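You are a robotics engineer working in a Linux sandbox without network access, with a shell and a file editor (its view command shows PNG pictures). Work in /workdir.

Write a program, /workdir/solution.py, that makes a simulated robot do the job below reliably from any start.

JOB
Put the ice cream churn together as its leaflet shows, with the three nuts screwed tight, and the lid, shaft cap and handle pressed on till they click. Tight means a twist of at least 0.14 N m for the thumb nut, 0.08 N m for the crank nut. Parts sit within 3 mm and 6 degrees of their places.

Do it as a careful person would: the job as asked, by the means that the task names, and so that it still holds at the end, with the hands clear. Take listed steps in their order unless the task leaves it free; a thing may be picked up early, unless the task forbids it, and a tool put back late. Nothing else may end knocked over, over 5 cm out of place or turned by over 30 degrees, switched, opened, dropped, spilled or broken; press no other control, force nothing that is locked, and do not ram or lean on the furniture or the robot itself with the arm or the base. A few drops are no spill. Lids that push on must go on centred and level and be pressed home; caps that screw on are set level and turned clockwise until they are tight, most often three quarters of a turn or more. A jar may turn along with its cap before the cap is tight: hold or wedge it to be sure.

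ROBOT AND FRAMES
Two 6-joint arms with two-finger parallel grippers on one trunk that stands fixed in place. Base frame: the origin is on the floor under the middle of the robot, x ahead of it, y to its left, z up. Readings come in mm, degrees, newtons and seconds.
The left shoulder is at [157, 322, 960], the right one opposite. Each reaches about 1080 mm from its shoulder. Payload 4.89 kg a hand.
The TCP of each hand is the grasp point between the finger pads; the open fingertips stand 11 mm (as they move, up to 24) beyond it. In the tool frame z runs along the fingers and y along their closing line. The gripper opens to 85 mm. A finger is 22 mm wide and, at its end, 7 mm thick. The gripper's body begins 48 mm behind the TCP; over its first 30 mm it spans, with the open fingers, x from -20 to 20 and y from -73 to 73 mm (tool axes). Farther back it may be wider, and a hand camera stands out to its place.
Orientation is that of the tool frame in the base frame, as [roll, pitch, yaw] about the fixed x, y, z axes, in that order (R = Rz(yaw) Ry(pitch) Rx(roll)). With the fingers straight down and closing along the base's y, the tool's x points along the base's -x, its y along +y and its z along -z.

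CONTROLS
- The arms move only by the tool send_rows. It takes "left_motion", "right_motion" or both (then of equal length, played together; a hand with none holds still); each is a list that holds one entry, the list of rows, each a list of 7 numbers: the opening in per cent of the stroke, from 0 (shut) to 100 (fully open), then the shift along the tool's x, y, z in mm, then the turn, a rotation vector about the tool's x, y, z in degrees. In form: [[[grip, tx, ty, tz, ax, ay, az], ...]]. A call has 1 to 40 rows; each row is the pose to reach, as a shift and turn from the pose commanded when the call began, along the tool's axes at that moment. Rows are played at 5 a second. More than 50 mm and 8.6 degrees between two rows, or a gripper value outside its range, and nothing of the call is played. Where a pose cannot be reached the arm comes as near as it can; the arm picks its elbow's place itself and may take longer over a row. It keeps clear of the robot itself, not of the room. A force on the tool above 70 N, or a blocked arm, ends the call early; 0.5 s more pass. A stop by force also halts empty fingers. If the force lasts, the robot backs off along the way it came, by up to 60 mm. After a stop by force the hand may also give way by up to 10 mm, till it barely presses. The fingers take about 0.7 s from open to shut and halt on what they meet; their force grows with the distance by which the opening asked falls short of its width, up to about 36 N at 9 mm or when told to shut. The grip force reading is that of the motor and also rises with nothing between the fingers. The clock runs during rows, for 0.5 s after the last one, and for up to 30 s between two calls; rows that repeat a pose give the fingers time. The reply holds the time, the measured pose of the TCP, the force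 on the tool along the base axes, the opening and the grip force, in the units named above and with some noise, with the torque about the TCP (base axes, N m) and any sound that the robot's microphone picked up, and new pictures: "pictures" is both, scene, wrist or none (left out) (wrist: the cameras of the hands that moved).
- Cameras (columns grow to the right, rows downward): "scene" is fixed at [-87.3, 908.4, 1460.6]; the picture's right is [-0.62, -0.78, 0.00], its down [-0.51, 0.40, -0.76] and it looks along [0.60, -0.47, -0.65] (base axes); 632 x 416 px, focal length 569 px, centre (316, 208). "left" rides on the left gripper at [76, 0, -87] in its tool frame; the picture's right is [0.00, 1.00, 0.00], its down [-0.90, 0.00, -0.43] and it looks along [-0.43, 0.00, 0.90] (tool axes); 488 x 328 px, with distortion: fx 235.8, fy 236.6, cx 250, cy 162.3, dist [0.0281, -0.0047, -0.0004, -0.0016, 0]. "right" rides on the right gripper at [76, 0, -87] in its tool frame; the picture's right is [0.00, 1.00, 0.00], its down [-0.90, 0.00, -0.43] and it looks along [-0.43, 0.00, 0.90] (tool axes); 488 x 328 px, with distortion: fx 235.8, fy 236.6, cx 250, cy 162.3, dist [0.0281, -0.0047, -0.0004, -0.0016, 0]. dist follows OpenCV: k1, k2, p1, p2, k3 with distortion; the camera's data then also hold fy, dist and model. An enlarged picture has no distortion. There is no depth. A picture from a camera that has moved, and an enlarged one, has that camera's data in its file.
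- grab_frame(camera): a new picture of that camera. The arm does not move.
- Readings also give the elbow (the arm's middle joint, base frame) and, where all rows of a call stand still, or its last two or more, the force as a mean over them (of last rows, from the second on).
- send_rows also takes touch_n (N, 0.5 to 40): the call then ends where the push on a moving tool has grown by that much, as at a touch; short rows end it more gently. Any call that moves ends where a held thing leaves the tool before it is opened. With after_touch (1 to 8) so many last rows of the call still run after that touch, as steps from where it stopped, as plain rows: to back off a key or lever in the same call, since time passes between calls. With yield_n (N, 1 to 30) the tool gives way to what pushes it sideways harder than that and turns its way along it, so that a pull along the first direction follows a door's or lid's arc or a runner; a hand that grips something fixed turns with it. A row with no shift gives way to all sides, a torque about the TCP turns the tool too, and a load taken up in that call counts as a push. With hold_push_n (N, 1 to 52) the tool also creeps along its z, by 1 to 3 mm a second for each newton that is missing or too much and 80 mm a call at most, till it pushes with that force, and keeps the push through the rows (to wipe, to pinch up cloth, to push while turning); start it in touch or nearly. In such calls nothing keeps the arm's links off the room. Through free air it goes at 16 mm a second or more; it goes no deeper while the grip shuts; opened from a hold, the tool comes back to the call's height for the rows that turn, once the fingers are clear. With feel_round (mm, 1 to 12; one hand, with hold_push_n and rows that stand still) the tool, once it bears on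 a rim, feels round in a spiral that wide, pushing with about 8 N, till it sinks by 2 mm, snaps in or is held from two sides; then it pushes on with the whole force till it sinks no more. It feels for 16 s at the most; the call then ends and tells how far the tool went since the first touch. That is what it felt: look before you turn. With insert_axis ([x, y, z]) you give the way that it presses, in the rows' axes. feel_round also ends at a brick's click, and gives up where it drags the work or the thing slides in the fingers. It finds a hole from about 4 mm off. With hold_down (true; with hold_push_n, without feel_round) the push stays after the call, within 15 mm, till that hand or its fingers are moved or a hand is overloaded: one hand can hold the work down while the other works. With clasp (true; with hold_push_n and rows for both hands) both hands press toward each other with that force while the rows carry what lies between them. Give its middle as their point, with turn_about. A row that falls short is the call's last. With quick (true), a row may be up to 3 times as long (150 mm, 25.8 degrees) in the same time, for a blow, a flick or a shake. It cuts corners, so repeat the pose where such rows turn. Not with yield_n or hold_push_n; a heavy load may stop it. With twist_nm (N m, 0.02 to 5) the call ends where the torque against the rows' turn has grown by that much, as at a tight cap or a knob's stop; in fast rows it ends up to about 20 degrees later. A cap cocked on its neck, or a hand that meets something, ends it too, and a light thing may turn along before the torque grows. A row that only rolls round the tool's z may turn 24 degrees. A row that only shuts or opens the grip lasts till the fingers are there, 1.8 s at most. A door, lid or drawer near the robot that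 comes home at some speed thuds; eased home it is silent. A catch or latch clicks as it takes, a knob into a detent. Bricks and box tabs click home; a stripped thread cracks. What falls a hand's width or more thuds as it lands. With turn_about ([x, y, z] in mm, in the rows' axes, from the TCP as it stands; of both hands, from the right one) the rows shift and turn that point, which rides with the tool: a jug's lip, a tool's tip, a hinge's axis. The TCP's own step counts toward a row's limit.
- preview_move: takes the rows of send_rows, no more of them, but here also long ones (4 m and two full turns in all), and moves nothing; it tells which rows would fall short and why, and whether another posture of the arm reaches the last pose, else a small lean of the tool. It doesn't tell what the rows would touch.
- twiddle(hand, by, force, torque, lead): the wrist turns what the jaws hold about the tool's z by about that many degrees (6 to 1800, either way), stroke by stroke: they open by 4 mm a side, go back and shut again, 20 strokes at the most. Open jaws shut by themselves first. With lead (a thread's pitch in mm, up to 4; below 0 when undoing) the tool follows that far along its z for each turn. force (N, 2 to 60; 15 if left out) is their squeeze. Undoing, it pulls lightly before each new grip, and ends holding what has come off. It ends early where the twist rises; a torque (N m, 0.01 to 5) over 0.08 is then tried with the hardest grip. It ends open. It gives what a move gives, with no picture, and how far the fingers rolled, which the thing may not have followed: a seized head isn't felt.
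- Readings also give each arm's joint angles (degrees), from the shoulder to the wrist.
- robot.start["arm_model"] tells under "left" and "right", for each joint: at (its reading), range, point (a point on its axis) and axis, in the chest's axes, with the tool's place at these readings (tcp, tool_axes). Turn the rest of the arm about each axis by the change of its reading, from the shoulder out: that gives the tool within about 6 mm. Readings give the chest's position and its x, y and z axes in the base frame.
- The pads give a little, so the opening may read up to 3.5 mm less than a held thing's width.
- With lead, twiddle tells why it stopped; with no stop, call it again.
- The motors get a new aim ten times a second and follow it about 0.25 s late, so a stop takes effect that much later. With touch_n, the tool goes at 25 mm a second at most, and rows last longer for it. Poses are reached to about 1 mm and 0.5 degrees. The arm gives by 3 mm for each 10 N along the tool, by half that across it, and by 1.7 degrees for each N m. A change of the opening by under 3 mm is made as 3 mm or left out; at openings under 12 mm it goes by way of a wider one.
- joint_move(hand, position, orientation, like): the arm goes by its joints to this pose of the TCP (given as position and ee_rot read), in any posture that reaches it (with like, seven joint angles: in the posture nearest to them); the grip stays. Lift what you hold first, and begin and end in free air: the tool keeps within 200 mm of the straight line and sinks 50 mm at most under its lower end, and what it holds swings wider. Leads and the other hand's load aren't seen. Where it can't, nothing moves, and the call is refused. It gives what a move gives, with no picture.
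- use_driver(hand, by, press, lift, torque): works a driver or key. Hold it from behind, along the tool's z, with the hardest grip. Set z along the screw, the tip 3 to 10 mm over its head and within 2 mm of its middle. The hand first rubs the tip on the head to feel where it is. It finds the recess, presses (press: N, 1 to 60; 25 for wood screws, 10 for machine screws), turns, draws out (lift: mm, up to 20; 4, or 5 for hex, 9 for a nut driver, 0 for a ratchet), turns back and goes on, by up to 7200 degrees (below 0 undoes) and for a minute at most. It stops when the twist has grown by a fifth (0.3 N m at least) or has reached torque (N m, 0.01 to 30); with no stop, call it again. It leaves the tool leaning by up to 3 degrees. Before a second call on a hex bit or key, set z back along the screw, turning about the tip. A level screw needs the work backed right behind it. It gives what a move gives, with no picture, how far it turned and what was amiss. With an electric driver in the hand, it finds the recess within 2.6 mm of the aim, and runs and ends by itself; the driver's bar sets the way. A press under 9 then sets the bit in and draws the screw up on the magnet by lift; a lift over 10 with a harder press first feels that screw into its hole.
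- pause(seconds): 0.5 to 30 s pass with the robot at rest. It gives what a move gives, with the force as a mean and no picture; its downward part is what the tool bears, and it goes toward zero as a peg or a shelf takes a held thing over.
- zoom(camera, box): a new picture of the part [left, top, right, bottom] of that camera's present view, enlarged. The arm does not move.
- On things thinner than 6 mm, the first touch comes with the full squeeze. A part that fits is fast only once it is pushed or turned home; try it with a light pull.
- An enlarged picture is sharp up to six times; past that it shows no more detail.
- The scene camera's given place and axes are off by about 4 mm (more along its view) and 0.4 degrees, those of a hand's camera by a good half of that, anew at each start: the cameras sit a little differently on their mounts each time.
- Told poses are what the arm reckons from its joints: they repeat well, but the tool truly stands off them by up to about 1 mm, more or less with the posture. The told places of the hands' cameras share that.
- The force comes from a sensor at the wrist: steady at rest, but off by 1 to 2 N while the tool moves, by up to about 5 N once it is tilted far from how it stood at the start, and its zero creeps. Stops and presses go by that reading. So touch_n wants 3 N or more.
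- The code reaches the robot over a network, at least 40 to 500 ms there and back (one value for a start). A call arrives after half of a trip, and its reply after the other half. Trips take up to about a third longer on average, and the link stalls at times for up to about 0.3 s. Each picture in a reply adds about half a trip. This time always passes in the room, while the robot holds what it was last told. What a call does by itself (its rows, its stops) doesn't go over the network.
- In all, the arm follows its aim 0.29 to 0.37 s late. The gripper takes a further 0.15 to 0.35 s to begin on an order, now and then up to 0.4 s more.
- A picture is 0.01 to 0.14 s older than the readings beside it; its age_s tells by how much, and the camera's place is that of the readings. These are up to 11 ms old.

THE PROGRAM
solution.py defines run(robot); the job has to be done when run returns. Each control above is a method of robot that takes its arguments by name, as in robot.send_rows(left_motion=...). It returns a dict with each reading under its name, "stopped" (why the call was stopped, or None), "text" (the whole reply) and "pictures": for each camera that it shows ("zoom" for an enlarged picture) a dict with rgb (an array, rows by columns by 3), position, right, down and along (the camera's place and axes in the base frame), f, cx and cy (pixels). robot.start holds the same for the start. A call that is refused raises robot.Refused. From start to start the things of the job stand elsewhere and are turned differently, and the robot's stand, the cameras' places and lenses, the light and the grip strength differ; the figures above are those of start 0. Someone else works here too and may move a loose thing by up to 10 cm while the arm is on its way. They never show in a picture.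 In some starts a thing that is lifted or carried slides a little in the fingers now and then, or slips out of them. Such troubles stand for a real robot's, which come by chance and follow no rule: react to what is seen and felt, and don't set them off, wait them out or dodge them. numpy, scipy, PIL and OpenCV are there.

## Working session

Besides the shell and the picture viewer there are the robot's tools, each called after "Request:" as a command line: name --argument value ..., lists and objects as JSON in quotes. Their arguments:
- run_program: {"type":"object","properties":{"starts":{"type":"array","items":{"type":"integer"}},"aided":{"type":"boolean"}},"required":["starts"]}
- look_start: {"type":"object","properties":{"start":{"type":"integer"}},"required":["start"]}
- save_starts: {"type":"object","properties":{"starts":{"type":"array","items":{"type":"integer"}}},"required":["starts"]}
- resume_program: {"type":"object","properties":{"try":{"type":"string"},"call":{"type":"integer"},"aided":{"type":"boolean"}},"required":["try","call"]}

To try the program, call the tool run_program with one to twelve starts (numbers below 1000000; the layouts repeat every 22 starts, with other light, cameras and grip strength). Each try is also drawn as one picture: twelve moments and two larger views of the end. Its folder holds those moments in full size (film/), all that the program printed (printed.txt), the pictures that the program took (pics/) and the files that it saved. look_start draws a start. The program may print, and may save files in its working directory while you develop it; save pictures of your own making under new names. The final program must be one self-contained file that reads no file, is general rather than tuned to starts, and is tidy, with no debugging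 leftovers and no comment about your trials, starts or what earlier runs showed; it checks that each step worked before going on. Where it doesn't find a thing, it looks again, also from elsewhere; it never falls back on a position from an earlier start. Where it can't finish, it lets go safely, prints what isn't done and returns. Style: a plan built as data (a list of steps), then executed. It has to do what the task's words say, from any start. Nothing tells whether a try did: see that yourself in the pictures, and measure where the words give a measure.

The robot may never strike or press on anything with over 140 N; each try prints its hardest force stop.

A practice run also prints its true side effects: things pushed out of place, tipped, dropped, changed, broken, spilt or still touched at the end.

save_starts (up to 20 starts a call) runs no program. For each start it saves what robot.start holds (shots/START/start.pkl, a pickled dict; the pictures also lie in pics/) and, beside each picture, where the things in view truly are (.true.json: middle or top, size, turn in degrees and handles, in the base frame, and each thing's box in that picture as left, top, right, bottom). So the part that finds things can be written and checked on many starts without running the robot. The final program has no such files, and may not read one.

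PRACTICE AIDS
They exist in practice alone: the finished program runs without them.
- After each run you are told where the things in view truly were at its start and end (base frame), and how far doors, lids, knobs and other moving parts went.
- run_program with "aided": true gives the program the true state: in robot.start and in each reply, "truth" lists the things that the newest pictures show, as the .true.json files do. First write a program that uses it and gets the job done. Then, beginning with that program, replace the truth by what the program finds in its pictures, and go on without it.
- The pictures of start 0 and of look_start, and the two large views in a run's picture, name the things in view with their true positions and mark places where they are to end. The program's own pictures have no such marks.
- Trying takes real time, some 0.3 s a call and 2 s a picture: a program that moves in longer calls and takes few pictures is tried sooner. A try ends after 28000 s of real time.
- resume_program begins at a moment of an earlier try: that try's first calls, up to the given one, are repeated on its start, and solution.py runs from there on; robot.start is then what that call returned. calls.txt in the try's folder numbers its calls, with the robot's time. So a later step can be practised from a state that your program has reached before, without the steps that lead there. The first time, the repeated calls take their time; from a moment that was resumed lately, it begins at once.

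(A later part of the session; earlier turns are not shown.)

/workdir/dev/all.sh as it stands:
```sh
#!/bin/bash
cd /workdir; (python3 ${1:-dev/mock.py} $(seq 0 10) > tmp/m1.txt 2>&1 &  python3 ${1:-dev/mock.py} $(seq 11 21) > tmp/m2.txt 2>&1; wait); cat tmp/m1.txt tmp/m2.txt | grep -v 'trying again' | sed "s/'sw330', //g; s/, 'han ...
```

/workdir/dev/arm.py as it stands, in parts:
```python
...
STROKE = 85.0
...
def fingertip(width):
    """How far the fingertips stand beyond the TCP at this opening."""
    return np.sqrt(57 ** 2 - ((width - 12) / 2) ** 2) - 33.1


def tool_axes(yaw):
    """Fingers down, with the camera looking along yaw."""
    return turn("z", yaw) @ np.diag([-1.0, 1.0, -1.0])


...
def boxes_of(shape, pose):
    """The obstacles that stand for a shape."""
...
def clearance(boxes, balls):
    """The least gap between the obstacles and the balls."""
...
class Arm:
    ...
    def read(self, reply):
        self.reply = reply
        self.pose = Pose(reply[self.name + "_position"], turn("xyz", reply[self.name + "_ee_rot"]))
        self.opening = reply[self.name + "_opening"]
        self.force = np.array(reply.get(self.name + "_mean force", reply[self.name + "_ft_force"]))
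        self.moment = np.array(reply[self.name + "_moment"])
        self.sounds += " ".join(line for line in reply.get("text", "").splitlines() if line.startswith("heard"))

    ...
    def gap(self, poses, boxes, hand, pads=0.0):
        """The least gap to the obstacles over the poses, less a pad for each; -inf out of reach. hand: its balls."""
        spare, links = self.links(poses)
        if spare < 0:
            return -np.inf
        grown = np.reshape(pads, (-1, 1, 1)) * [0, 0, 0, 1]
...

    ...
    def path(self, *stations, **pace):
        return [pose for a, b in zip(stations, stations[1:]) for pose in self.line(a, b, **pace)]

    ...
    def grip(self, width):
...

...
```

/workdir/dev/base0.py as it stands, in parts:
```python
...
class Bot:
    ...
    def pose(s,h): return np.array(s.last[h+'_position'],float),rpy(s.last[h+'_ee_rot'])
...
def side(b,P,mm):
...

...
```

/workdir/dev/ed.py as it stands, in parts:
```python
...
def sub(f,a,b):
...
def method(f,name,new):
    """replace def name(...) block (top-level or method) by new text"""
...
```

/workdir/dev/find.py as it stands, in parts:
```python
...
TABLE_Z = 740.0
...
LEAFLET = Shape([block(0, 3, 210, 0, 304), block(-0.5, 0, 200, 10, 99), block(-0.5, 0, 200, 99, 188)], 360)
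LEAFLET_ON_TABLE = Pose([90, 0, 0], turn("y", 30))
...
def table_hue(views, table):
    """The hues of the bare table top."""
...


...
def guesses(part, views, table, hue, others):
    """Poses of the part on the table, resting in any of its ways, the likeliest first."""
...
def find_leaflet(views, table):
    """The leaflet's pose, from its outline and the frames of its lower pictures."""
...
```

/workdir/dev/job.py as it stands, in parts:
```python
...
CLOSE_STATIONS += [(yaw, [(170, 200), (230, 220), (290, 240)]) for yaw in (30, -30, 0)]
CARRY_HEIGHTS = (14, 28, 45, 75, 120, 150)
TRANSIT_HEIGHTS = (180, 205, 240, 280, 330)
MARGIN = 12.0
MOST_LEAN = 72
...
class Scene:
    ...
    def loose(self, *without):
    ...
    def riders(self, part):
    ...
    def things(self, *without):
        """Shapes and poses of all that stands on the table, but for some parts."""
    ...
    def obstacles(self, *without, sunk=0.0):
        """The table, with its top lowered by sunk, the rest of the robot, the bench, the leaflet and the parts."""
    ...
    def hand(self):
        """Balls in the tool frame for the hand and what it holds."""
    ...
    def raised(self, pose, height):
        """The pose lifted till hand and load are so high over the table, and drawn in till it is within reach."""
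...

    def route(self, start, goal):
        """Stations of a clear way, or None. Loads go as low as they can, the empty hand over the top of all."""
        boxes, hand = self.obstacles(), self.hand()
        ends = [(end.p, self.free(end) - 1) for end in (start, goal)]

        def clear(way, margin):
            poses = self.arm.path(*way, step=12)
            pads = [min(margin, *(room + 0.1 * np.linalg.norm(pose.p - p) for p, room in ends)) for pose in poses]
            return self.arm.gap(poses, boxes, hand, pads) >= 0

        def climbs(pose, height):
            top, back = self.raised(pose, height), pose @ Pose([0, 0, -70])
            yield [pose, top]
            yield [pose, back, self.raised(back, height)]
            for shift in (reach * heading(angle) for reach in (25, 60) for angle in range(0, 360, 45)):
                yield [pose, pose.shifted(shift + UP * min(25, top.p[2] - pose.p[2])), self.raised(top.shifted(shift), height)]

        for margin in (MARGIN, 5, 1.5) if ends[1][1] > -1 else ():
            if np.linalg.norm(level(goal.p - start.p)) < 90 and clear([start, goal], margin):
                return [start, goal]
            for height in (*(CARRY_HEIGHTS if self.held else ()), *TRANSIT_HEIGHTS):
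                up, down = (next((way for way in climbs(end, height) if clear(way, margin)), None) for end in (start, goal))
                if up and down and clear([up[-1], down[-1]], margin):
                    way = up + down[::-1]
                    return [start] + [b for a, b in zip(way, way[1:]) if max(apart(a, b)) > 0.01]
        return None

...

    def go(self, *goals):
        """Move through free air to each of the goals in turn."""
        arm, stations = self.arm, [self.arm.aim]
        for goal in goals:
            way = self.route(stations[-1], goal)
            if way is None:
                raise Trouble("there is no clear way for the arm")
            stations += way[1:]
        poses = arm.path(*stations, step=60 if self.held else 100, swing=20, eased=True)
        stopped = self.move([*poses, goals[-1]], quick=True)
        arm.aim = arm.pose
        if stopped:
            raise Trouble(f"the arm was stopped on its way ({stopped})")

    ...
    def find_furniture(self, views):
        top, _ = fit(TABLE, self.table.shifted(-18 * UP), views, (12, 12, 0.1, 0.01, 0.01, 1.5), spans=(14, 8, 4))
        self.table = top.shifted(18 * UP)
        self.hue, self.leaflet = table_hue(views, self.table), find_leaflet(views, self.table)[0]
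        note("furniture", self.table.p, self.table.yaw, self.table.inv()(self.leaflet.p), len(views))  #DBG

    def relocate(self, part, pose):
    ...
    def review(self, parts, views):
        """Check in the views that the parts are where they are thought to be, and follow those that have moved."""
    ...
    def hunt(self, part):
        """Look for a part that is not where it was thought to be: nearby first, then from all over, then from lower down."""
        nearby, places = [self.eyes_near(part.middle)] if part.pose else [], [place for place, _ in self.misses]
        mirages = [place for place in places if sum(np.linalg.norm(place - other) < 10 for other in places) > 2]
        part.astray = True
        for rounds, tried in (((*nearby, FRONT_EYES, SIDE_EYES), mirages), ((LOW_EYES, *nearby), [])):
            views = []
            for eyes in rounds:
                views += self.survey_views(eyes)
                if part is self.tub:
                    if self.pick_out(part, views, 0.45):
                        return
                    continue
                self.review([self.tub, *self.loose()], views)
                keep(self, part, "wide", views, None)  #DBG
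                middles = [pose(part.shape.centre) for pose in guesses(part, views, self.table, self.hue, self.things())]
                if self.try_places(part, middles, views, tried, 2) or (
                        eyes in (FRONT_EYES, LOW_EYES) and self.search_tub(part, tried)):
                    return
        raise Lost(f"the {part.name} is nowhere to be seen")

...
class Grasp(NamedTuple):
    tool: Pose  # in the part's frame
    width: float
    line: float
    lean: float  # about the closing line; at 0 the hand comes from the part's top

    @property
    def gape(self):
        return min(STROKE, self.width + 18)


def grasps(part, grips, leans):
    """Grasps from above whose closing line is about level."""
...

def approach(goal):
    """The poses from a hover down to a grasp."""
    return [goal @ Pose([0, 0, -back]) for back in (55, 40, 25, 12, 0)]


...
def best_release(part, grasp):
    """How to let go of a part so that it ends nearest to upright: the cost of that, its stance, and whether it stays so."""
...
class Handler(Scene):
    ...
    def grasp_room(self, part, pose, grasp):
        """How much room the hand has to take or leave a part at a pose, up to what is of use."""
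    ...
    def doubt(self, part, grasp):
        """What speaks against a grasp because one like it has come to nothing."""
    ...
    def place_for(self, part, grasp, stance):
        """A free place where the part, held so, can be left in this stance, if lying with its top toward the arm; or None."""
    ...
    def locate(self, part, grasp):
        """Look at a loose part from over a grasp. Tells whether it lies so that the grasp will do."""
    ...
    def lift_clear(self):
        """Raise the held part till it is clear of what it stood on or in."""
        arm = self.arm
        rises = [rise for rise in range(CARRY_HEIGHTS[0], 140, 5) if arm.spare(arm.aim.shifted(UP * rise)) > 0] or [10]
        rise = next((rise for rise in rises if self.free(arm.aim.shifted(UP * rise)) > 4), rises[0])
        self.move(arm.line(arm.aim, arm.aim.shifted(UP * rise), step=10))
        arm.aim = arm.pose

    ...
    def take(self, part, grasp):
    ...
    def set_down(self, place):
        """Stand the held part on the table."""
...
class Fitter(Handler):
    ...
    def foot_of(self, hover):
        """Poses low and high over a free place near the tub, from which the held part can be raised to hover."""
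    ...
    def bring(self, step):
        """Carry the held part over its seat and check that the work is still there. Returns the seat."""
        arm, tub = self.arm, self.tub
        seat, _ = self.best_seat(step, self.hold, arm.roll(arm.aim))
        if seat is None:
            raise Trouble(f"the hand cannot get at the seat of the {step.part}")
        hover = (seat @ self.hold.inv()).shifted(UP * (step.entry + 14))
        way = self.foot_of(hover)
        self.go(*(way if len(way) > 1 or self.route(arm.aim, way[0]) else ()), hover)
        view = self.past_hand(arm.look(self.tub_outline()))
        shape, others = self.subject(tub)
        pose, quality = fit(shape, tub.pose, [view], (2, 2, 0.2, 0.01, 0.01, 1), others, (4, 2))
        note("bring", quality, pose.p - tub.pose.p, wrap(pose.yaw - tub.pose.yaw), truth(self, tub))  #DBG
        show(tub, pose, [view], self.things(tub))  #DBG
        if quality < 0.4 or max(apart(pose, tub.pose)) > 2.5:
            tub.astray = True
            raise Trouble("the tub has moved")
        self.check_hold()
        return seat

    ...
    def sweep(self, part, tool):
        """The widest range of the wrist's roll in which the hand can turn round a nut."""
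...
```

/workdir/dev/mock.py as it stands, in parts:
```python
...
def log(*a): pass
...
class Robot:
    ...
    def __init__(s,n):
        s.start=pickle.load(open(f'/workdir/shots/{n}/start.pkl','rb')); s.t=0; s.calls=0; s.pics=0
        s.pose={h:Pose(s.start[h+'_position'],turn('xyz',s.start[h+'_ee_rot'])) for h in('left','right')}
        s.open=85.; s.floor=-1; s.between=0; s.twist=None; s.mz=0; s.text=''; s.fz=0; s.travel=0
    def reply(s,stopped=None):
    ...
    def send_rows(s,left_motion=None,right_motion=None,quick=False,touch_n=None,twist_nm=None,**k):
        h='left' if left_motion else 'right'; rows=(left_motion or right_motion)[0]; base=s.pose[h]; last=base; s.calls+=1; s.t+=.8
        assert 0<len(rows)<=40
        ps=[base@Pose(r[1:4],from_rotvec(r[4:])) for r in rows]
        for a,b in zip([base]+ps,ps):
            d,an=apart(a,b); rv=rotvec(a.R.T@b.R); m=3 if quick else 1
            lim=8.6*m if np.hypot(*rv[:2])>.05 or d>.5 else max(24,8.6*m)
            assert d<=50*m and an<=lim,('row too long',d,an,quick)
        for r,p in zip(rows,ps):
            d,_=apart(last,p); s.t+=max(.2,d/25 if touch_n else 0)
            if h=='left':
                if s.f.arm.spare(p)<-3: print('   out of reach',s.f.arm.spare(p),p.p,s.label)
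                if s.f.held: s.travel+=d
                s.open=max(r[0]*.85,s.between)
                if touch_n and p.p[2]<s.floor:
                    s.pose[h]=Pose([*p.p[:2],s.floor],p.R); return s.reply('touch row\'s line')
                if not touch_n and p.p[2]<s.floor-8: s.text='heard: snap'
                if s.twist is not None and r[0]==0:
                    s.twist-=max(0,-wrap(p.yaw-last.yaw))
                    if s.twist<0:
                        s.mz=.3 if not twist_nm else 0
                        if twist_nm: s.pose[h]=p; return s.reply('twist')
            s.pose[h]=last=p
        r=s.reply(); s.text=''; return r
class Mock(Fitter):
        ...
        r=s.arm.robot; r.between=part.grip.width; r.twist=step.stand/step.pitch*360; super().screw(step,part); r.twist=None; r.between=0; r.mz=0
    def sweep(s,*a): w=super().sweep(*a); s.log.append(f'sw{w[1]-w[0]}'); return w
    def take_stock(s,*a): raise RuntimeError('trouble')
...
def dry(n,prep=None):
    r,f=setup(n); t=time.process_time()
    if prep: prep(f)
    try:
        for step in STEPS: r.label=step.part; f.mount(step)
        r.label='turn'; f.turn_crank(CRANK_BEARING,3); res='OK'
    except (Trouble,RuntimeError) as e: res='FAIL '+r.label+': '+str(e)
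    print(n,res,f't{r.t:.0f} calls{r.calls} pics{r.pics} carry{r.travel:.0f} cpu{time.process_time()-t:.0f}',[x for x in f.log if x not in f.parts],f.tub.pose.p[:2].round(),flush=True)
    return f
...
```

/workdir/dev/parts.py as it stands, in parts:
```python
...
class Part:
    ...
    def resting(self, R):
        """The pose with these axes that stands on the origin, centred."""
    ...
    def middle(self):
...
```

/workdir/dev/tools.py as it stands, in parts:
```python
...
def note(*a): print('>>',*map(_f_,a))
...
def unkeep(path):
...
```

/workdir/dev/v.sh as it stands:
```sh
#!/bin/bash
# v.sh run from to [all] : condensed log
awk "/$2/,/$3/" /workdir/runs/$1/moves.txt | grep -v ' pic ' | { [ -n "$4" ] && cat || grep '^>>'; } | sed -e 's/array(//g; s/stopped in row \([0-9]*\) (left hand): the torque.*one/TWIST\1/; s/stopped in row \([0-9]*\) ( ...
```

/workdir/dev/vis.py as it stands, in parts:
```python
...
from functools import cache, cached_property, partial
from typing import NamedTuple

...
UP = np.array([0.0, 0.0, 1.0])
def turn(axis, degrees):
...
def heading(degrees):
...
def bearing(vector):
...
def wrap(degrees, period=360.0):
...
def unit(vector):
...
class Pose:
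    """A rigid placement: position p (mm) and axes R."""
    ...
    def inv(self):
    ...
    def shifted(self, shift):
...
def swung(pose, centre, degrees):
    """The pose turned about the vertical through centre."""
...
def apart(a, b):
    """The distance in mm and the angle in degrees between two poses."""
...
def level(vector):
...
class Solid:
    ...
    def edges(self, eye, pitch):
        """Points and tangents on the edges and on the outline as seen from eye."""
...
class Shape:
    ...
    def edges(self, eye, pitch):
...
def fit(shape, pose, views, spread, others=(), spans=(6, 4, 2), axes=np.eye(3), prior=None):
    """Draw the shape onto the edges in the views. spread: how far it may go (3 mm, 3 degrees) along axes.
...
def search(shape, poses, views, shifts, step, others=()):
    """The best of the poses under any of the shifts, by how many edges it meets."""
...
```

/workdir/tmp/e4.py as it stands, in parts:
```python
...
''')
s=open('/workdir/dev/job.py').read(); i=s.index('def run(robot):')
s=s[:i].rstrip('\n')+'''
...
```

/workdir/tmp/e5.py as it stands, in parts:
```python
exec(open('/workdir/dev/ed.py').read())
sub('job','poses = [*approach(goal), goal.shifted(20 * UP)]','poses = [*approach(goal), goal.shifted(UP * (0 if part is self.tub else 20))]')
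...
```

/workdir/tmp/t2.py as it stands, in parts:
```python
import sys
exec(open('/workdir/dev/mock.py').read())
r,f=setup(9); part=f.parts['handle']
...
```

View /workdir/tmp/a.png

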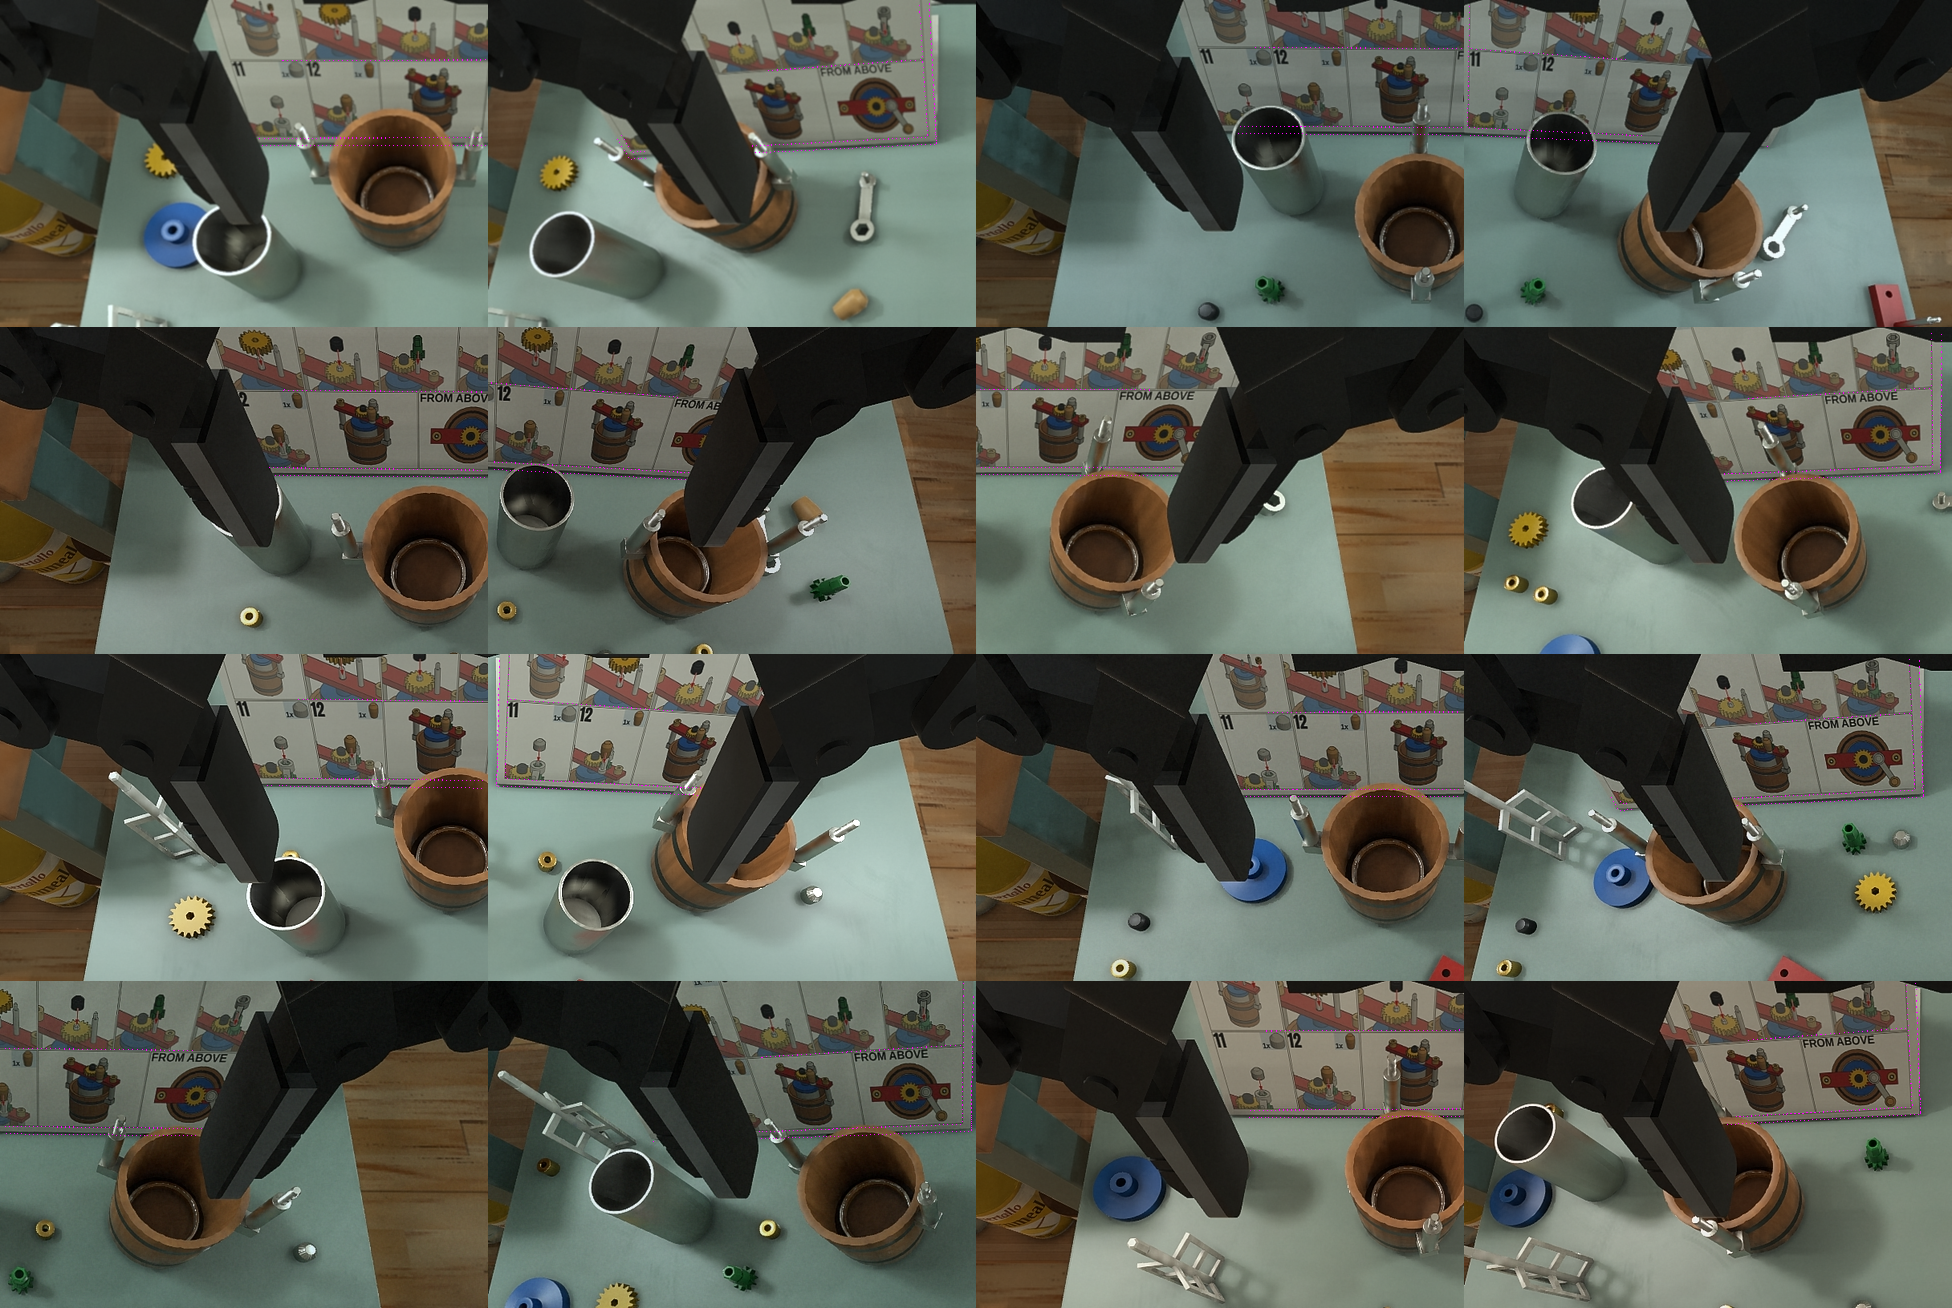

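```bash
cd /workdir; cat > tmp/t1.py <<'EOF'
exec(open('/workdir/dev/tools.py').read())
for k in sorted(glob.glob('/workdir/runs/025_start110/keep_*wide.pkl'))[:5]:
    s,vs,d=unkeep(k); pose,q=find_leaflet(vs,s.table)
    print(k[-14:],len(vs),s.table.inv()(pose.p)[:2].round(),round(wrap(pose.yaw-s.table.yaw),1),round(q,2))
EOF
python3 tmp/t1.py; W=170 dev/v.sh 025_start110 'mount the canister' 'mount the dasher' all | grep -v review | cut -c1-150 | head -75
```

```text
_0048_wide.pkl 8 [ 86. -25.] -4.8 0.88
_0100_wide.pkl 8 [ 86. -25.] -4.9 0.88
_0224_wide.pkl 8 [ 88. -26.] -4.3 0.78
_0516_wide.pkl 8 [90.  3.] -4.8 0.8
_0531_wide.pkl 20 [ 87. -27.] -4.5 0.75
===== mount the canister call 27 real 79 cpu 17
# 28 t 54.4 l 14 {'quick': True} p [657.1 562.7 903.1] r 2 e [-0.9 0.7 0.9] [0.3 0.1 0.3] F [ 0.1 0.2 -0.1] M [-0.04 0.02 0.01] w 85 85.2 
# 30 t 56.1 l 2 {'quick': True} p [600.6 531.1 902.6] r 2 e [-0. -0.3 0.4] [-0. -0.4 -0.2] F [ 0.3 -0.4 0.1] M [0.06 0.04 0.01] w 85 85.2 
measure canister 0.80 [600.5 532.67 740.17] -1.88 0.00 moved [-0.13 1.28 -1.64] 0.00 
colour 0.89
# 32 t 59.9 l 13 {'touch_n': 5} p [600.9 533.2 845.4] r 3 e [ 0.4 0.5 -0.2] [-0.1 0.3 0.3] F [-0.1 -0.2 0.5] M [ 0.01 -0.02 0.01] w 85 85.2 
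# 33 t 62.1 l 2 p [601. 533.1 845.6] r 3 e [0.5 0.4 0. ] [-0.1 0.3 0.3] F [ 0. -0.2 0.4] M [0. 0.01 0.02] w 0 71.7 
take canister 71.70 [ 0.09 -0.32 0.01] 0 
# 34 t 63.4 l 2 p [600.6 532.9 859.6] r 3 e [0.1 0.2 0. ] [-0.1 0.3 0.3] F [-0.6 -0.1 -1.9] M [ 0. -0.07 0.01] w 0 71.7 
hold canister (0.81, [-0.24, 0.19, -0.09]), [-0.03, 0.14, 0. ])) (0.83, [-0.55, 0.27, -0.09]), [-0.08, -0.01, 0. ]))
# 36 t 66.6 l 35 {'quick': True} p [ 600.8 522.6 1025.3] r 2 e [-0.6 -0.3 -0.1] [-0.1 -0. -0.4] F [0.2 0.1 0.1] M [-0.02 0.02 0.01] w 0 1.5 heard: thu
# 37 t 67.8 l 0 wait p [ 600.8 522.6 1025.4] r 2 e [-0.6 -0.3 -0. ] [-0. -0.1 -0.4] F [-0. -0. 0.1] M [ 0.04 -0.03 0. ] w 0 0 
TROUBLE the canister slipped out of the fingers
# 38 t 69.8 l 1 p [ 600.8 522.5 1025.4] r 2 e [ 0. -0.1 0. ] [0. 0. 0.] F [-0. 0. 0.1] M [ 0. -0.02 0.01] w 85 85.2 
# 39 t 71.2 l 3 {'quick': True} p [ 527.1 479. 1041.3] r -15 e [-0.2 0. 0.6] [ 0.1 -0.2 0.1] F [0.2 0.5 0.3] M [-0.07 0.02 0.04] w 85 85.2 
# 44 t 73.7 l 2 {'quick': True} p [ 527.6 566.9 1040.3] r -36 e [-0.1 -0. -0.4] [-0.1 -0. -0.1] F [-0.2 0.1 0. ] M [-0.04 -0.03 0.02] w 85 85.2 
pick_out dasher 0.51 [704.84 659.23 739.59] 44.15 0.00 
# 49 t 84.4 l 13 {'quick': True} p [672.7 577.7 852.1] r 89 e [-1. -0.2 -1.3] [ 0.1 0.4 -0. ] F [-0.1 -0.2 0.6] M [0.03 0.01 0.03] w 85 85.2 
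# 51 t 87.5 l 10 {'quick': True} p [634.2 595.1 853.6] r -13 e [1. 0. 0.2] [-0.2 -0.2 -0.2] F [0.1 0.1 0.2] M [-0.03 0.02 0.01] w 85 85.2 
# 53 t 90.6 l 10 {'quick': True} p [657.9 624.3 945.4] r -107 e [-0.2 -0. -0.2] [0.2 0.3 0. ] F [0.2 0. 1. ] M [-0.06 0.01 0.03] w 85 85.2 
rival 0.74 [ 0.92 0.39 -0.02] 0.66 [-0.92 -0.39 0.01] -0.04
rival 0.74 [ 0.92 0.39 -0.02] 0.66 [-0.92 -0.39 0.01] -0.04
rival 0.74 [ 0.92 0.39 -0.02] 0.60 [-0.92 -0.4 0.02] -0.20
scrutinise canister 0.74 3 [660.38 603.85 774.59] 91.02 
shunt canister 91.02 71.80 -269.15 -90 1.02 -> 90.00 True 0.00
# 55 t 98.9 l 12 {'quick': True} p [671.4 607.9 860.8] r -6 e [ 0.6 -0.4 -0. ] [-0.1 -0.2 0.3] F [-0.1 0.5 0.6] M [-0.1 -0.01 0.01] w 85 85.2 
# 57 t 100.4 l 2 {'quick': True} p [619.2 586.4 837.5] r -7 e [-0.6 -0.3 0.7] [-0.1 -0.3 -0.2] F [0.5 0.1 0.4] M [-0.04 0.07 0.02] w 85 85.2 
measure canister 0.63 [610.44 582.57 776.14] -123.62 91.27 moved [-0.3 -0.29 0.58] -6.26 
colour 0.68
# 59 t 104.2 l 12 {'touch_n': 5} p [619.4 586.6 782.3] r -7 e [ 0.8 0.6 -0.1] [-0.1 0.2 0.1] F [-0.2 -0.3 0.6] M [ 0.04 -0.04 0.01] w 85 85.2 
# 60 t 106.4 l 2 p [619.4 586.6 782.4] r -7 e [0.8 0.6 0. ] [-0.1 0.2 0.1] F [-0.2 -0.4 0.9] M [ 0. -0.02 0. ] w 0 70.8 
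take canister 70.80 [ 0.93 -0.18 0.09] -90 
# 61 t 107.7 l 2 p [618.9 586.3 795.9] r -7 e [ 0.3 0.3 -0.5] [-0.1 0.3 0.1] F [ 0. 0.1 -1.6] M [-0.05 0.04 0. ] w 0 70.8 
hold canister (0.56, [-0.42, 0.25, -0.5 ]), [ 0. , -0.51, -0. ])) (0.72, [-1.61, 0.04, 0.45]), [-0. , -0.23, 0. ]))
# 63 t 111.9 l 15 {'quick': True} p [623.2 536.1 796.9] r 155 e [-0.3 0.5 0.2] [ 0.3 -0.1 -0.4] F [ 0.2 0.1 -1.2] M [-0.04 -0.01 0.02] w 0 70.8 
hold canister (0.8, [ 0.05, 0.05, -0.02]), [-0. , 0.04, 0. ])) (0.79, [ 0.23, 0.09, -0.21]), [-0. , -0.06, 0. ]))
# 65 t 114.6 l 8 {'touch_n': 4.0} p [623.6 535.9 782.5] r 155 e [0.2 0.1 0. ] [-0.2 -0. 0.2] F [-0.3 0.1 -0.9] M [-0.02 -0.11 0.03] w 0 70.8 stop8 tou
# 66 t 116.2 l 2 p [623.7 535.9 782.3] r 155 e [ 0.3 0.1 -0.2] [-0.2 -0. 0.2] F [-0.2 0.1 0.4] M [-0.04 -0.02 0.02] w 85 84.9 
# 67 t 117.8 l 4 p [623.4 535.7 837.4] r 155 e [ 0.2 -0.3 0.1] [-0. 0. 0.] F [ 0.1 -0.3 0.1] M [ 0.01 -0.01 0. ] w 85 84.9 
shunt canister 90.00 71.80 -89.15 50 40.00 -> 0.00 True 50.00
# 68 t 122.8 l 18 {'quick': True} p [546.6 535.5 868. ] r -34 e [-0.1 -0.1 0.1] [0.2 0.2 0.3] F [-0.1 -1.5 1.4] M [0.15 0.09 0.1 ] w 85 84.9 
# 70 t 124.3 l 2 {'quick': True} p [496.7 535.6 825.8] r -41 e [-0.2 -0. -0.3] [-0.1 -0.1 0. ] F [-0.1 -1.2 1.8] M [0.12 0.14 0.1 ] w 85 84.9 
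measure canister 0.88 [631.85 533.36 775.7 ] 91.58 89.92 moved [ 0.25 -2.24 -0.11] 1.58 
colour 0.79
# 72 t 128.1 l 12 {'touch_n': 5} p [533. 533.5 784.6] r -36 e [ 0.4 -0.6 0.6] [ 0.2 0.1 -0. ] F [-0.2 -1.1 1.8] M [0.11 0.13 0.09] w 85 84.9 
# 73 t 130.3 l 2 p [532.9 533.7 784.5] r -36 e [ 0.3 -0.4 0.5] [0.1 0. 0. ] F [-0.4 -1. 1.7] M [0.08 0.08 0.05] w 0 70.8 
take canister 70.80 [0.6 0.34 0.18] 50 
# 74 t 131.5 l 2 p [533.2 533.9 798. ] r -36 e [ 0.6 -0.2 0. ] [0.1 0.2 0. ] F [ 0.1 -1.3 0. ] M [0.12 0.23 0.08] w 0 70.8 
hold canister (0.92, [-0.62, 0.04, 0.95]), [0.03, 0.1 , 0. ])) (0.93, [-0.77, 0.05, 1.08]), [0.03, 0.08, 0. ]))
# 76 t 135.6 l 14 {'quick': True} p [583.5 529.9 854.3] r -39 e [-0.9 0. 0.3] [ 0. -0.4 -0.4] F [0.6 1. 0.9] M [-0.32 -0.17 0.18] w 0 69.6 
hold canister (0.54, [-0.09, 0.03, 0.01]), [-0.03, 0.35, -0. ])) (0.54, [-0.52, 0.02, -0.57]), [-0.03, -0.06, -0. ]))
# 78 t 137.9 l 8 {'touch_n': 4.0} p [583.6 529.8 846.6] r -39 e [-0.1 -0.3 0.1] [-0.3 0.3 0.3] F [-0.3 1.2 2.9] M [-0.31 -0.18 0.15] w 0 69.6 stop6 to
# 79 t 139.5 l 2 p [583.7 529.8 846.6] r -39 e [ 0. -0.3 0.1] [-0.3 0.3 0.3] F [0.3 1. 2.8] M [-0.31 -0.23 0.15] w 85 85.2 
# 80 t 141.1 l 4 p [616. 502.9 882.2] r -36 e [ 0.1 -0.1 -0. ] [ 0. 0. -0.] F [0.5 0.8 2.1] M [-0.25 -0.14 0.14] w 85 85.2 
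# 81 t 146.5 l 7 {'quick': True} p [643. 241.9 892.8] r -36 e [-0.1 -0.5 -0.9] [ 0.2 -0.1 -0.1] F [ 0.3 -0.3 0.5] M [0.03 0.05 0.02] w 85 85.2 
# 84 t 148.6 l 2 {'quick': True} p [593.1 284.8 893.8] r -40 e [-0.4 0.4 0.1] [-0.2 0.1 0. ] F [ 0.7 -0.5 0.4] M [0.09 0.13 0.02] w 85 85.2 
measure tub 0.86 [594.83 285.13 739.84] 64.88 0.01 moved [1.37 0.73 0.06] -0.08 
# 87 t 157.4 l 9 {'quick': True} p [639. 556.9 900.5] r -7 e [-0.1 -0. 0.2] [ 0.2 -0.3 -0.1] F [-0.3 -0.1 0.3] M [ 0.01 -0.02 0.02] w 85 85.2 
# 89 t 158.9 l 2 {'quick': True} p [577.7 535.2 900.7] r -8 e [ 0. -0.4 0.4] [-0.2 -0.1 0. ] F [-0.2 -0.5 0.4] M [ 0.07 -0.02 0.02] w 85 85.2 
measure canister 0.10 [571.24 540.49 739.9 ] 139.15 0.00 moved [-6.46 4.88 -0.02] -0.00 
colour 0.19
# 91 t 160.8 l 3 {'quick': True} p [ 505.3 492.1 1041. ] r -17 e [0.9 0.1 0.3] [ 0.4 0.1 -0. ] F [0.2 0. 0.8] M [-0.02 0.01 0.03] w 85 85.2 
# 96 t 163.3 l 2 {'quick': True} p [ 505.1 579.3 1040.7] r -39 e [ 0.3 -0.6 0. ] [-0.3 0. 0.1] F [ 0. -0.6 0.2] M [0.07 0.03 0. ] w 85 85.2 
pick_out dasher 0.87 [703.88 663.42 739.12] 41.58 0.00 
# 101 t 172.6 l 12 {'quick': True} p [565.2 527.4 871.4] r 87 e [-0.8 0.8 -0.6] [-0.1 0.2 0.2] F [ 0.1 -0.5 0.1] M [0.05 0.03 0.03] w 85 85.2 
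# 103 t 175.7 l 10 {'quick': True} p [526.5 545.5 871.8] r -16 e [ 0.4 0.4 -0.2] [ 0.1 -0.1 -0.1] F [ 0.2 -0.7 0.3] M [0.1 0.05 0.01] w 85 85.2 
# 105 t 178.8 l 10 {'quick': True} p [551.7 580.5 872.3] r -117 e [ 0.4 -0.7 0.3] [-0.2 0.1 0.1] F [-0.5 -0.6 0.6] M [ 0.09 -0.06 0.04] w 85 85.2 
rival 0.74 [ 0. -0. 1.] 0.71 [-0. 0. -1.] -0.51
scrutinise canister 0.74 3 [553.64 552.44 793.97] 0.09 
# 107 t 188.7 l 12 {'quick': True} p [607.4 588. 900.4] r 3 e [-0.5 -0.4 -0. ] [ 0.4 -0. 0.1] F [-0.2 -0.6 0. ] M [ 0.07 -0.01 0.01] w 85 85.2 
# 109 t 190.2 l 2 {'quick': True} p [554.1 552.6 900.3] r 3 e [ 0.3 0.2 -0.2] [-0.3 -0.1 0.1] F [ 0.4 -0.5 0.5] M [0.07 0.06 0. ] w 85 85.2 
measure canister 0.87 [553.41 552.71 739.95] 3.63 0.09 moved [-0.16 0.23 -0.12] -0.00 
colour 0.70
# 111 t 193.7 l 11 {'touch_n': 5} p [553.4 552.8 845.4] r 3 e [-0.1 0.2 0. ] [ 0. 0.3 -0.4] F [ 0.5 -0.3 0.9] M [0.02 0.08 0.02] w 85 85.2 
# 112 t 195.9 l 2 p [553.5 552.6 845.5] r 3 e [-0. -0. 0.1] [ 0. 0.3 -0.4] F [ 0.6 -0.3 0.9] M [0.04 0.06 0.02] w 0 69.6 
```

```bash
cd /workdir; cat > tmp/e.py <<'EOF'
exec(open('/workdir/dev/ed.py').read())
method('find','find_leaflet','''
def find_leaflet(views, near, reach, turning):
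    """The leaflet's pose, within reach (mm ahead and aside) and turning (degrees) of another; and its quality."""
    shifts = np.array([(x, y, 0.0) for x in range(-reach[0], reach[0] + 1, 3) for y in range(-reach[1], reach[1] + 1, 3)])
    found = [search(LEAFLET, [swung(near, near.p, angle)], views, shifts @ turn("z", near.yaw).T, 4)
             for angle in np.arange(-turning, turning + 0.1, 0.75)]
    best = [pose for pose, _ in sorted(found, key=lambda pair: -pair[1])[:3]]
    return max((fit(LEAFLET, pose, views, (9, 9, 0.1, 0.01, 0.01, 2)) for pose in best), key=lambda pair: pair[1])
''')
sub('job','''        self.hue, self.leaflet = table_hue(views, self.table), find_leaflet(views, self.table)[0]
        note("furniture", self.table.p, self.table.yaw, self.table.inv()(self.leaflet.p), len(views))  #DBG
''','''        self.hue, self.leaflet = table_hue(views, self.table), find_leaflet(views, self.table @ LEAFLET_ON_TABLE, (51, 120), 3)[0]
        note("furniture", self.table.p, self.table.yaw, self.table.inv()(self.leaflet.p), len(views))  #DBG

    def follow_leaflet(self, views):
        """The leaflet stands loose: note its new place if it has been pushed."""
        still = fit(LEAFLET, self.leaflet, views, (1, 1, 0.1, 0.01, 0.01, 0.2), spans=(3, 2))[1]
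        pose, quality = find_leaflet(views, self.leaflet, (42, 30), 12) if still < 0.55 else (None, 0.0)
        note("leaflet", still, quality, pose and self.leaflet.inv()(pose.p), pose and wrap(pose.yaw - self.leaflet.yaw))  #DBG
        if quality > max(0.6, still + 0.2):
            self.leaflet = pose
''')
sub('job','''                self.review([self.tub, *self.loose()], views)
''','''                self.follow_leaflet(views)
                self.review([self.tub, *self.loose()], views)
''')
EOF
python3 tmp/e.py; cat > tmp/t1.py <<'EOF'
exec(open('/workdir/dev/tools.py').read())
for k in sorted(glob.glob('/workdir/runs/025_start1*/keep_*wide.pkl')):
    s,vs,d=unkeep(k); print(k[14:],len(vs),d['name'],end=' '); s.follow_leaflet(vs)
    if d['name']=='small gear':
        part=s.parts['small gear']; print('    ',[p(part.shape.centre).round() for p in guesses(part,vs,s.table,s.hue,s.things())])
EOF
python3 tmp/t1.py
```

```text
025_start105/keep_0078_wide.pkl 8 dasher >> leaflet 0.75 0.00 None None
025_start105/keep_0093_wide.pkl 20 dasher >> leaflet 0.76 0.00 None None
025_start105/keep_0136_wide.pkl 32 dasher >> leaflet 0.74 0.00 None None
025_start105/keep_0160_wide.pkl 16 dasher >> leaflet 0.82 0.00 None None
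025_start105/keep_0198_wide.pkl 24 dasher >> leaflet 0.80 0.00 None None
025_start107/keep_0162_wide.pkl 8 first thumb nut >> leaflet 0.52 0.55 [ 2.05 -3.69  1.18] 0.84
025_start107/keep_0197_wide.pkl 8 first thumb nut >> leaflet 0.86 0.00 None None
025_start107/keep_0561_wide.pkl 8 crank nut >> leaflet 0.64 0.00 None None
025_start107/keep_0576_wide.pkl 20 crank nut >> leaflet 0.71 0.00 None None
025_start107/keep_0619_wide.pkl 32 crank nut >> leaflet 0.71 0.00 None None
025_start107/keep_0641_wide.pkl 16 crank nut >> leaflet 0.72 0.00 None None
025_start107/keep_0679_wide.pkl 24 crank nut >> leaflet 0.70 0.00 None None
025_start109/keep_0880_wide.pkl 8 large gear >> leaflet 0.56 0.00 None None
025_start110/keep_0048_wide.pkl 8 canister >> leaflet 0.19 0.88 [13.07  5.25  7.58] -4.80
025_start110/keep_0100_wide.pkl 8 canister >> leaflet 0.14 0.88 [12.98  5.24  7.51] -4.82
025_start110/keep_0224_wide.pkl 8 bridge >> leaflet 0.40 0.79 [14.36  5.17  8.32] -4.47
025_start110/keep_0516_wide.pkl 8 small gear >> leaflet 0.12 0.80 [15.19  5.86  8.77] -4.06
     [array([727., 555., 752.]), array([727., 555., 752.]), array([723., 541., 760.]), array([730., 544., 760.]), array([739., 547., 759.]), array([723., 549., 761.])]
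025_start110/keep_0531_wide.pkl 20 small gear >> leaflet 0.26 0.74 [13.91  5.82  8.03] -4.47
     [array([727., 555., 752.]), array([728., 555., 752.]), array([716., 535., 760.]), array([741., 547., 760.])]
025_start110/keep_0556_wide.pkl 32 small gear >> leaflet 0.26 0.74 [14.23  5.81  8.22] -4.29
     [array([727., 555., 752.]), array([727., 555., 752.]), array([741., 547., 759.]), array([714., 538., 759.]), array([715., 536., 759.])]
025_start110/keep_0576_wide.pkl 16 small gear >> leaflet 0.22 0.83 [13.98  5.23  8.08] -4.19
     [array([727., 555., 752.]), array([727., 555., 752.]), array([718., 544., 760.]), array([727., 542., 760.]), array([742., 567., 759.]), array([722., 549., 759.]), array([740., 546., 761.])]
025_start110/keep_0596_wide.pkl 24 small gear >> leaflet 0.20 0.82 [14.    5.35  8.09] -4.28
     [array([727., 555., 751.]), array([727., 555., 752.]), array([720., 541., 759.]), array([727., 542., 760.]), array([720., 546., 761.]), array([741., 568., 760.]), array([740., 547., 761.])]
025_start111/keep_0487_wide.pkl 8 crank >> leaflet 0.82 0.00 None None
```

```bash
cd /workdir; cat > tmp/e.py <<'EOF'
exec(open('/workdir/dev/ed.py').read())
sub('job','''CARRY_HEIGHTS = (14, 28, 45, 75, 120, 150)
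TRANSIT_HEIGHTS = (180, 205, 240, 280, 330)
''','''# Heights over the table at which a load, or else the hand, may travel; and whether it may bend its way there.
CARRY_HEIGHT = 14
CARRY_WAYS = ((CARRY_HEIGHT, False), (28, False), (45, False), (28, True), (45, True), (75, True), (120, False), (150, False))
TRANSIT_HEIGHTS = (180, 205, 240, 280, 330)
''')
s=open('/workdir/dev/job.py').read().replace('CARRY_HEIGHTS[0]','CARRY_HEIGHT'); open('/workdir/dev/job.py','w').write(s)
sub('job','''    def route(self, start, goal):
''','''    def inland(self, point):
        """How far a point is from the table's edges."""
        return float(np.min([300, 380] - np.abs(self.table.inv()(point)[:2])))

    def detours(self, a, b):
        """Stations between two poses, for ways that bend aside more and more but stay over the table."""
        line, aside = self.arm.line(a, b, step=12), unit(np.cross(UP, b.p - a.p))
        for bend in (50, -50, 100, -100, 150, -150, 210, -210):
            for shares in ((0.5,), (0.2, 0.8)):
                stations = [line[int(share * len(line))].shifted(bend * aside) for share in shares]
                if all(self.inland(station.p) > 50 for station in stations):
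                    yield stations

    def route(self, start, goal):
''')
sub('job','''            for height in (*(CARRY_HEIGHTS if self.held else ()), *TRANSIT_HEIGHTS):
                up, down = (next((way for way in climbs(end, height) if clear(way, margin)), None) for end in (start, goal))
                if up and down and clear([up[-1], down[-1]], margin):
                    way = up + down[::-1]
                    return [start] + [b for a, b in zip(way, way[1:]) if max(apart(a, b)) > 0.01]
''','''            for height, bending in (*(CARRY_WAYS if self.held else ()), *((height, False) for height in TRANSIT_HEIGHTS)):
                up, down = (next((way for way in climbs(end, height) if clear(way, margin)), None) for end in (start, goal))
                for stations in ([], *(self.detours(up[-1], down[-1]) if bending else ())) if up and down else ():
                    if clear([up[-1], *stations, down[-1]], margin):
                        way = up + stations + down[::-1]
                        return [start] + [b for a, b in zip(way, way[1:]) if max(apart(a, b)) > 0.01]
''')
sub('job','''        poses = arm.path(*stations, step=60 if self.held else 100, swing=20, eased=True)
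''','''        poses = [pose for a, b in zip(stations, stations[1:]) for pose in arm.line(a, b, self.pace(a, b), 20, eased=True)]
''')
sub('job','''    def go(self, *goals):
''','''    def pace(self, a, b):
        """The longest step between two poses. Loads go gently, above all where they would fall far."""
        if not self.held:
            return 100
        return 22 if min((end @ self.hold).p[2] for end in (a, b)) > TABLE_Z + 80 else 40

    def go(self, *goals):
''')
method('job','foot_of','''
    def way_up(self, hover):
        """Poses that take the held part low to a place near the tub where a fall would do little harm, and up there."""
        arm, part, tub = self.arm, self.held, self.tub
        here, there = (arm.aim @ self.hold).p, (hover @ self.hold).p
        work = [box for other in (tub, *self.riders(tub)) for box in boxes_of(other.shape, other.pose)]
        others = self.obstacles(tub, *self.riders(tub))[1:]

        def harm(spot):
            column = np.array([[*spot[:2], TABLE_Z + z, 0.6 * part.shape.size] for z in range(10, 170, 30)])
            room = min(clearance(work, column), 25) + 0.5 * clearance(others, column)
            return 0.3 * np.linalg.norm(level(spot - there)) + 0.3 * max(0.0, 220 - self.inland(spot)) - room

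        ring = [tub.pose.p + reach * heading(way) for reach in (95, 115, 135, 160, 190, 230) for way in range(0, 360, 15)]
        spots = sorted((spot for spot in ring if harm(spot) < harm(here) - 8 and here[2] < there[2] - 60), key=harm)
        tops = (swung(hover, there, spin).shifted(level(spot - there)) for spot in spots
                for spin in (0, wrap(arm.aim.yaw - hover.yaw)))
        pairs = ((top.shifted(UP * (TABLE_Z + CARRY_HEIGHT - there[2])), top) for top in tops)
        roomy = ((low, top) for low, top in pairs if arm.gap(arm.line(top, low, 25), self.obstacles(), self.hand()) > MARGIN)
        for low, top in islice(roomy, 8):
            way = self.route(arm.aim, low)
            if way and max(pose.p[2] for pose in way) < low.p[2] + 70:
                return [low, top]
        top = self.raised(arm.aim, there[2] - TABLE_Z)
        return [top] if self.route(arm.aim, top) else []
''')
sub('job','''        way = self.foot_of(hover)
        self.go(*(way if len(way) > 1 or self.route(arm.aim, way[0]) else ()), hover)
''','''        self.go(*self.way_up(hover), hover)
''')
sub('vis','from typing import','from itertools import islice\nfrom typing import')
# awkward grasps
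sub('job','''    lean: float  # about the closing line; at 0 the hand comes from the part's top

    @property
    def gape(self):
        return min(STROKE, self.width + 18)
''','''    lean: float  # about the closing line; at 0 the hand comes from the part's top
    slack: float = 18.0

    @property
    def gape(self):
        return min(STROKE, self.width + self.slack)
''')
sub('job','''def approach(goal):''','''def end_grasps(part):
    """Grasps by the two ends of a short round part that lies on its side."""
    axis, width = part.pose.R[:, 2], part.shape.height
    for flip in (90, -90) if abs(axis[2]) < 0.25 and part.shape.size < 26 else ():
        for lean in (0, 15, -15, 30, -30):
            R = tool_axes(bearing(axis) + flip) @ turn("y", lean)
            tips = [*part.middle[:2], max(TABLE_Z + 2.5 + 11 * abs(R[2, 0]), part.middle[2] - 7)]
            yield Grasp(part.pose.inv() @ Pose(tips - R[:, 2] * fingertip(width), R), width, 0, 0)


def approach(goal):''')
method('job','shunt','''
    def righting_ways(self, part):
        """Ways to take a part and leave it upright, or nearer to that: cost, grasp, stance and whether it stays so."""
        for grasp in grasps(part, part.grips, range(-180, 180, 10)):
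            room = self.grasp_room(part, part.pose, grasp)
            if room > 2:
                cost, stance, steady = best_release(part, grasp)
                cost += ((180 - (part.pose @ grasp.tool).tilt) / 25) ** 2 + 3 * (grasp.width != part.grip.width)
                yield cost - room + (0 if steady or part.upset else 30), grasp, stance, steady

    def cramped_ways(self, part):
        """The like for getting a part out of a tight place as it lies: with the fingers less open and off its middle."""
        for centred in (*grasps(part, part.grips, range(-180, 180, 15)), *end_grasps(part)):
            across = part.pose.R.T @ unit(level((part.pose @ centred.tool).R[:, 0]))
            for shift in (0, 3, -3, 6, -6) if centred.lean % 180 == 0 or part.pose.tilt < 20 else (0,):
                grasp = centred._replace(tool=centred.tool.shifted(across * shift), slack=8)
                room = self.grasp_room(part, part.pose, grasp)
                if room > 1.3:
                    yield abs(shift) / 3 - min(room, 4), grasp, part.resting(part.pose.R), True

    def shunt(self, part):
        """Try to move a part to a free place within easy reach. Tells whether there is a grasp for it."""
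        for ways in (self.righting_ways, self.cramped_ways):
            for _, grasp, stance, steady in sorted(ways(part), key=lambda way: way[0] + self.doubt(part, way[1]))[:12]:
                place = stance and self.place_for(part, grasp, stance)
                if place:
                    note("shunt", part.name, ways.__name__, part.pose.tilt, grasp.width, grasp.line, grasp.lean, 180 - (part.pose @ grasp.tool).tilt, "->", stance.tilt, steady, 180 - (place @ grasp.tool).tilt)  #DBG
                    if self.locate(part, grasp):
                        self.take(part, grasp)
                        self.set_down(place)
                        part.astray, part.upset = not steady, part.upset or stance.tilt > 1
                    return True
        return False
''')
EOF
python3 tmp/e.py; cat > tmp/p.py <<'EOF'
s=open('/workdir/dev/mock.py').read()
s=s.replace("if s.f.held: s.travel+=d","if s.f.held: s.travel+=d; s.high+=np.linalg.norm(level(p.p-last.p))*((p@s.f.hold).p[2]>TABLE_Z+80); s.rise+=max(0,p.p[2]-last.p[2])")
s=s.replace("s.travel=0","s.travel=0; s.high=0; s.rise=0").replace("carry{r.travel:.0f}","carry{r.travel:.0f} high{r.high:.0f} rise{r.rise:.0f}")
s=s.replace("    def sweep(s,*a)","    def way_up(s,h):\n        t=time.process_time(); w=super().way_up(h); t=time.process_time()-t\n        if len(w)<2 or t>8: s.log.append(f'up{len(w)}:{s.held.name}:{t:.0f}s')\n        return w\n    def sweep(s,*a)")
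open('/workdir/dev/mock.py','w').write(s)
EOF
python3 tmp/p.py; (python3 dev/mock.py 0 17 > tmp/m1.txt 2>&1 & python3 dev/mock.py 19 1 > tmp/m2.txt 2>&1; wait); cat tmp/m1.txt tmp/m2.txt | sed "s/'sw330', //g" | cut -c1-260
```

```text
0 OK t730 calls350 pics152 carry8202 high1731 rise2406 cpu67 ['first thumb nut/30', 'sw135', 'up1:second thumb nut:0s', 'handle/42'] [596. 285.]
17 OK t725 calls342 pics148 carry7713 high1838 rise2392 cpu69 ['sw135', 'up1:crank:1s', 'up1:crank nut:10s', 'handle/42'] [630. 576.]
19 OK t714 calls350 pics152 carry8067 high1712 rise2406 cpu72 ['sw130', 'large gear/20', 'up1:crank:10s', 'handle/42'] [621. -88.]
1 OK t734 calls361 pics156 carry8592 high1553 rise2420 cpu79 ['lid/20', 'first thumb nut/20', 'sw130', 'handle/42'] [646. -77.]
```

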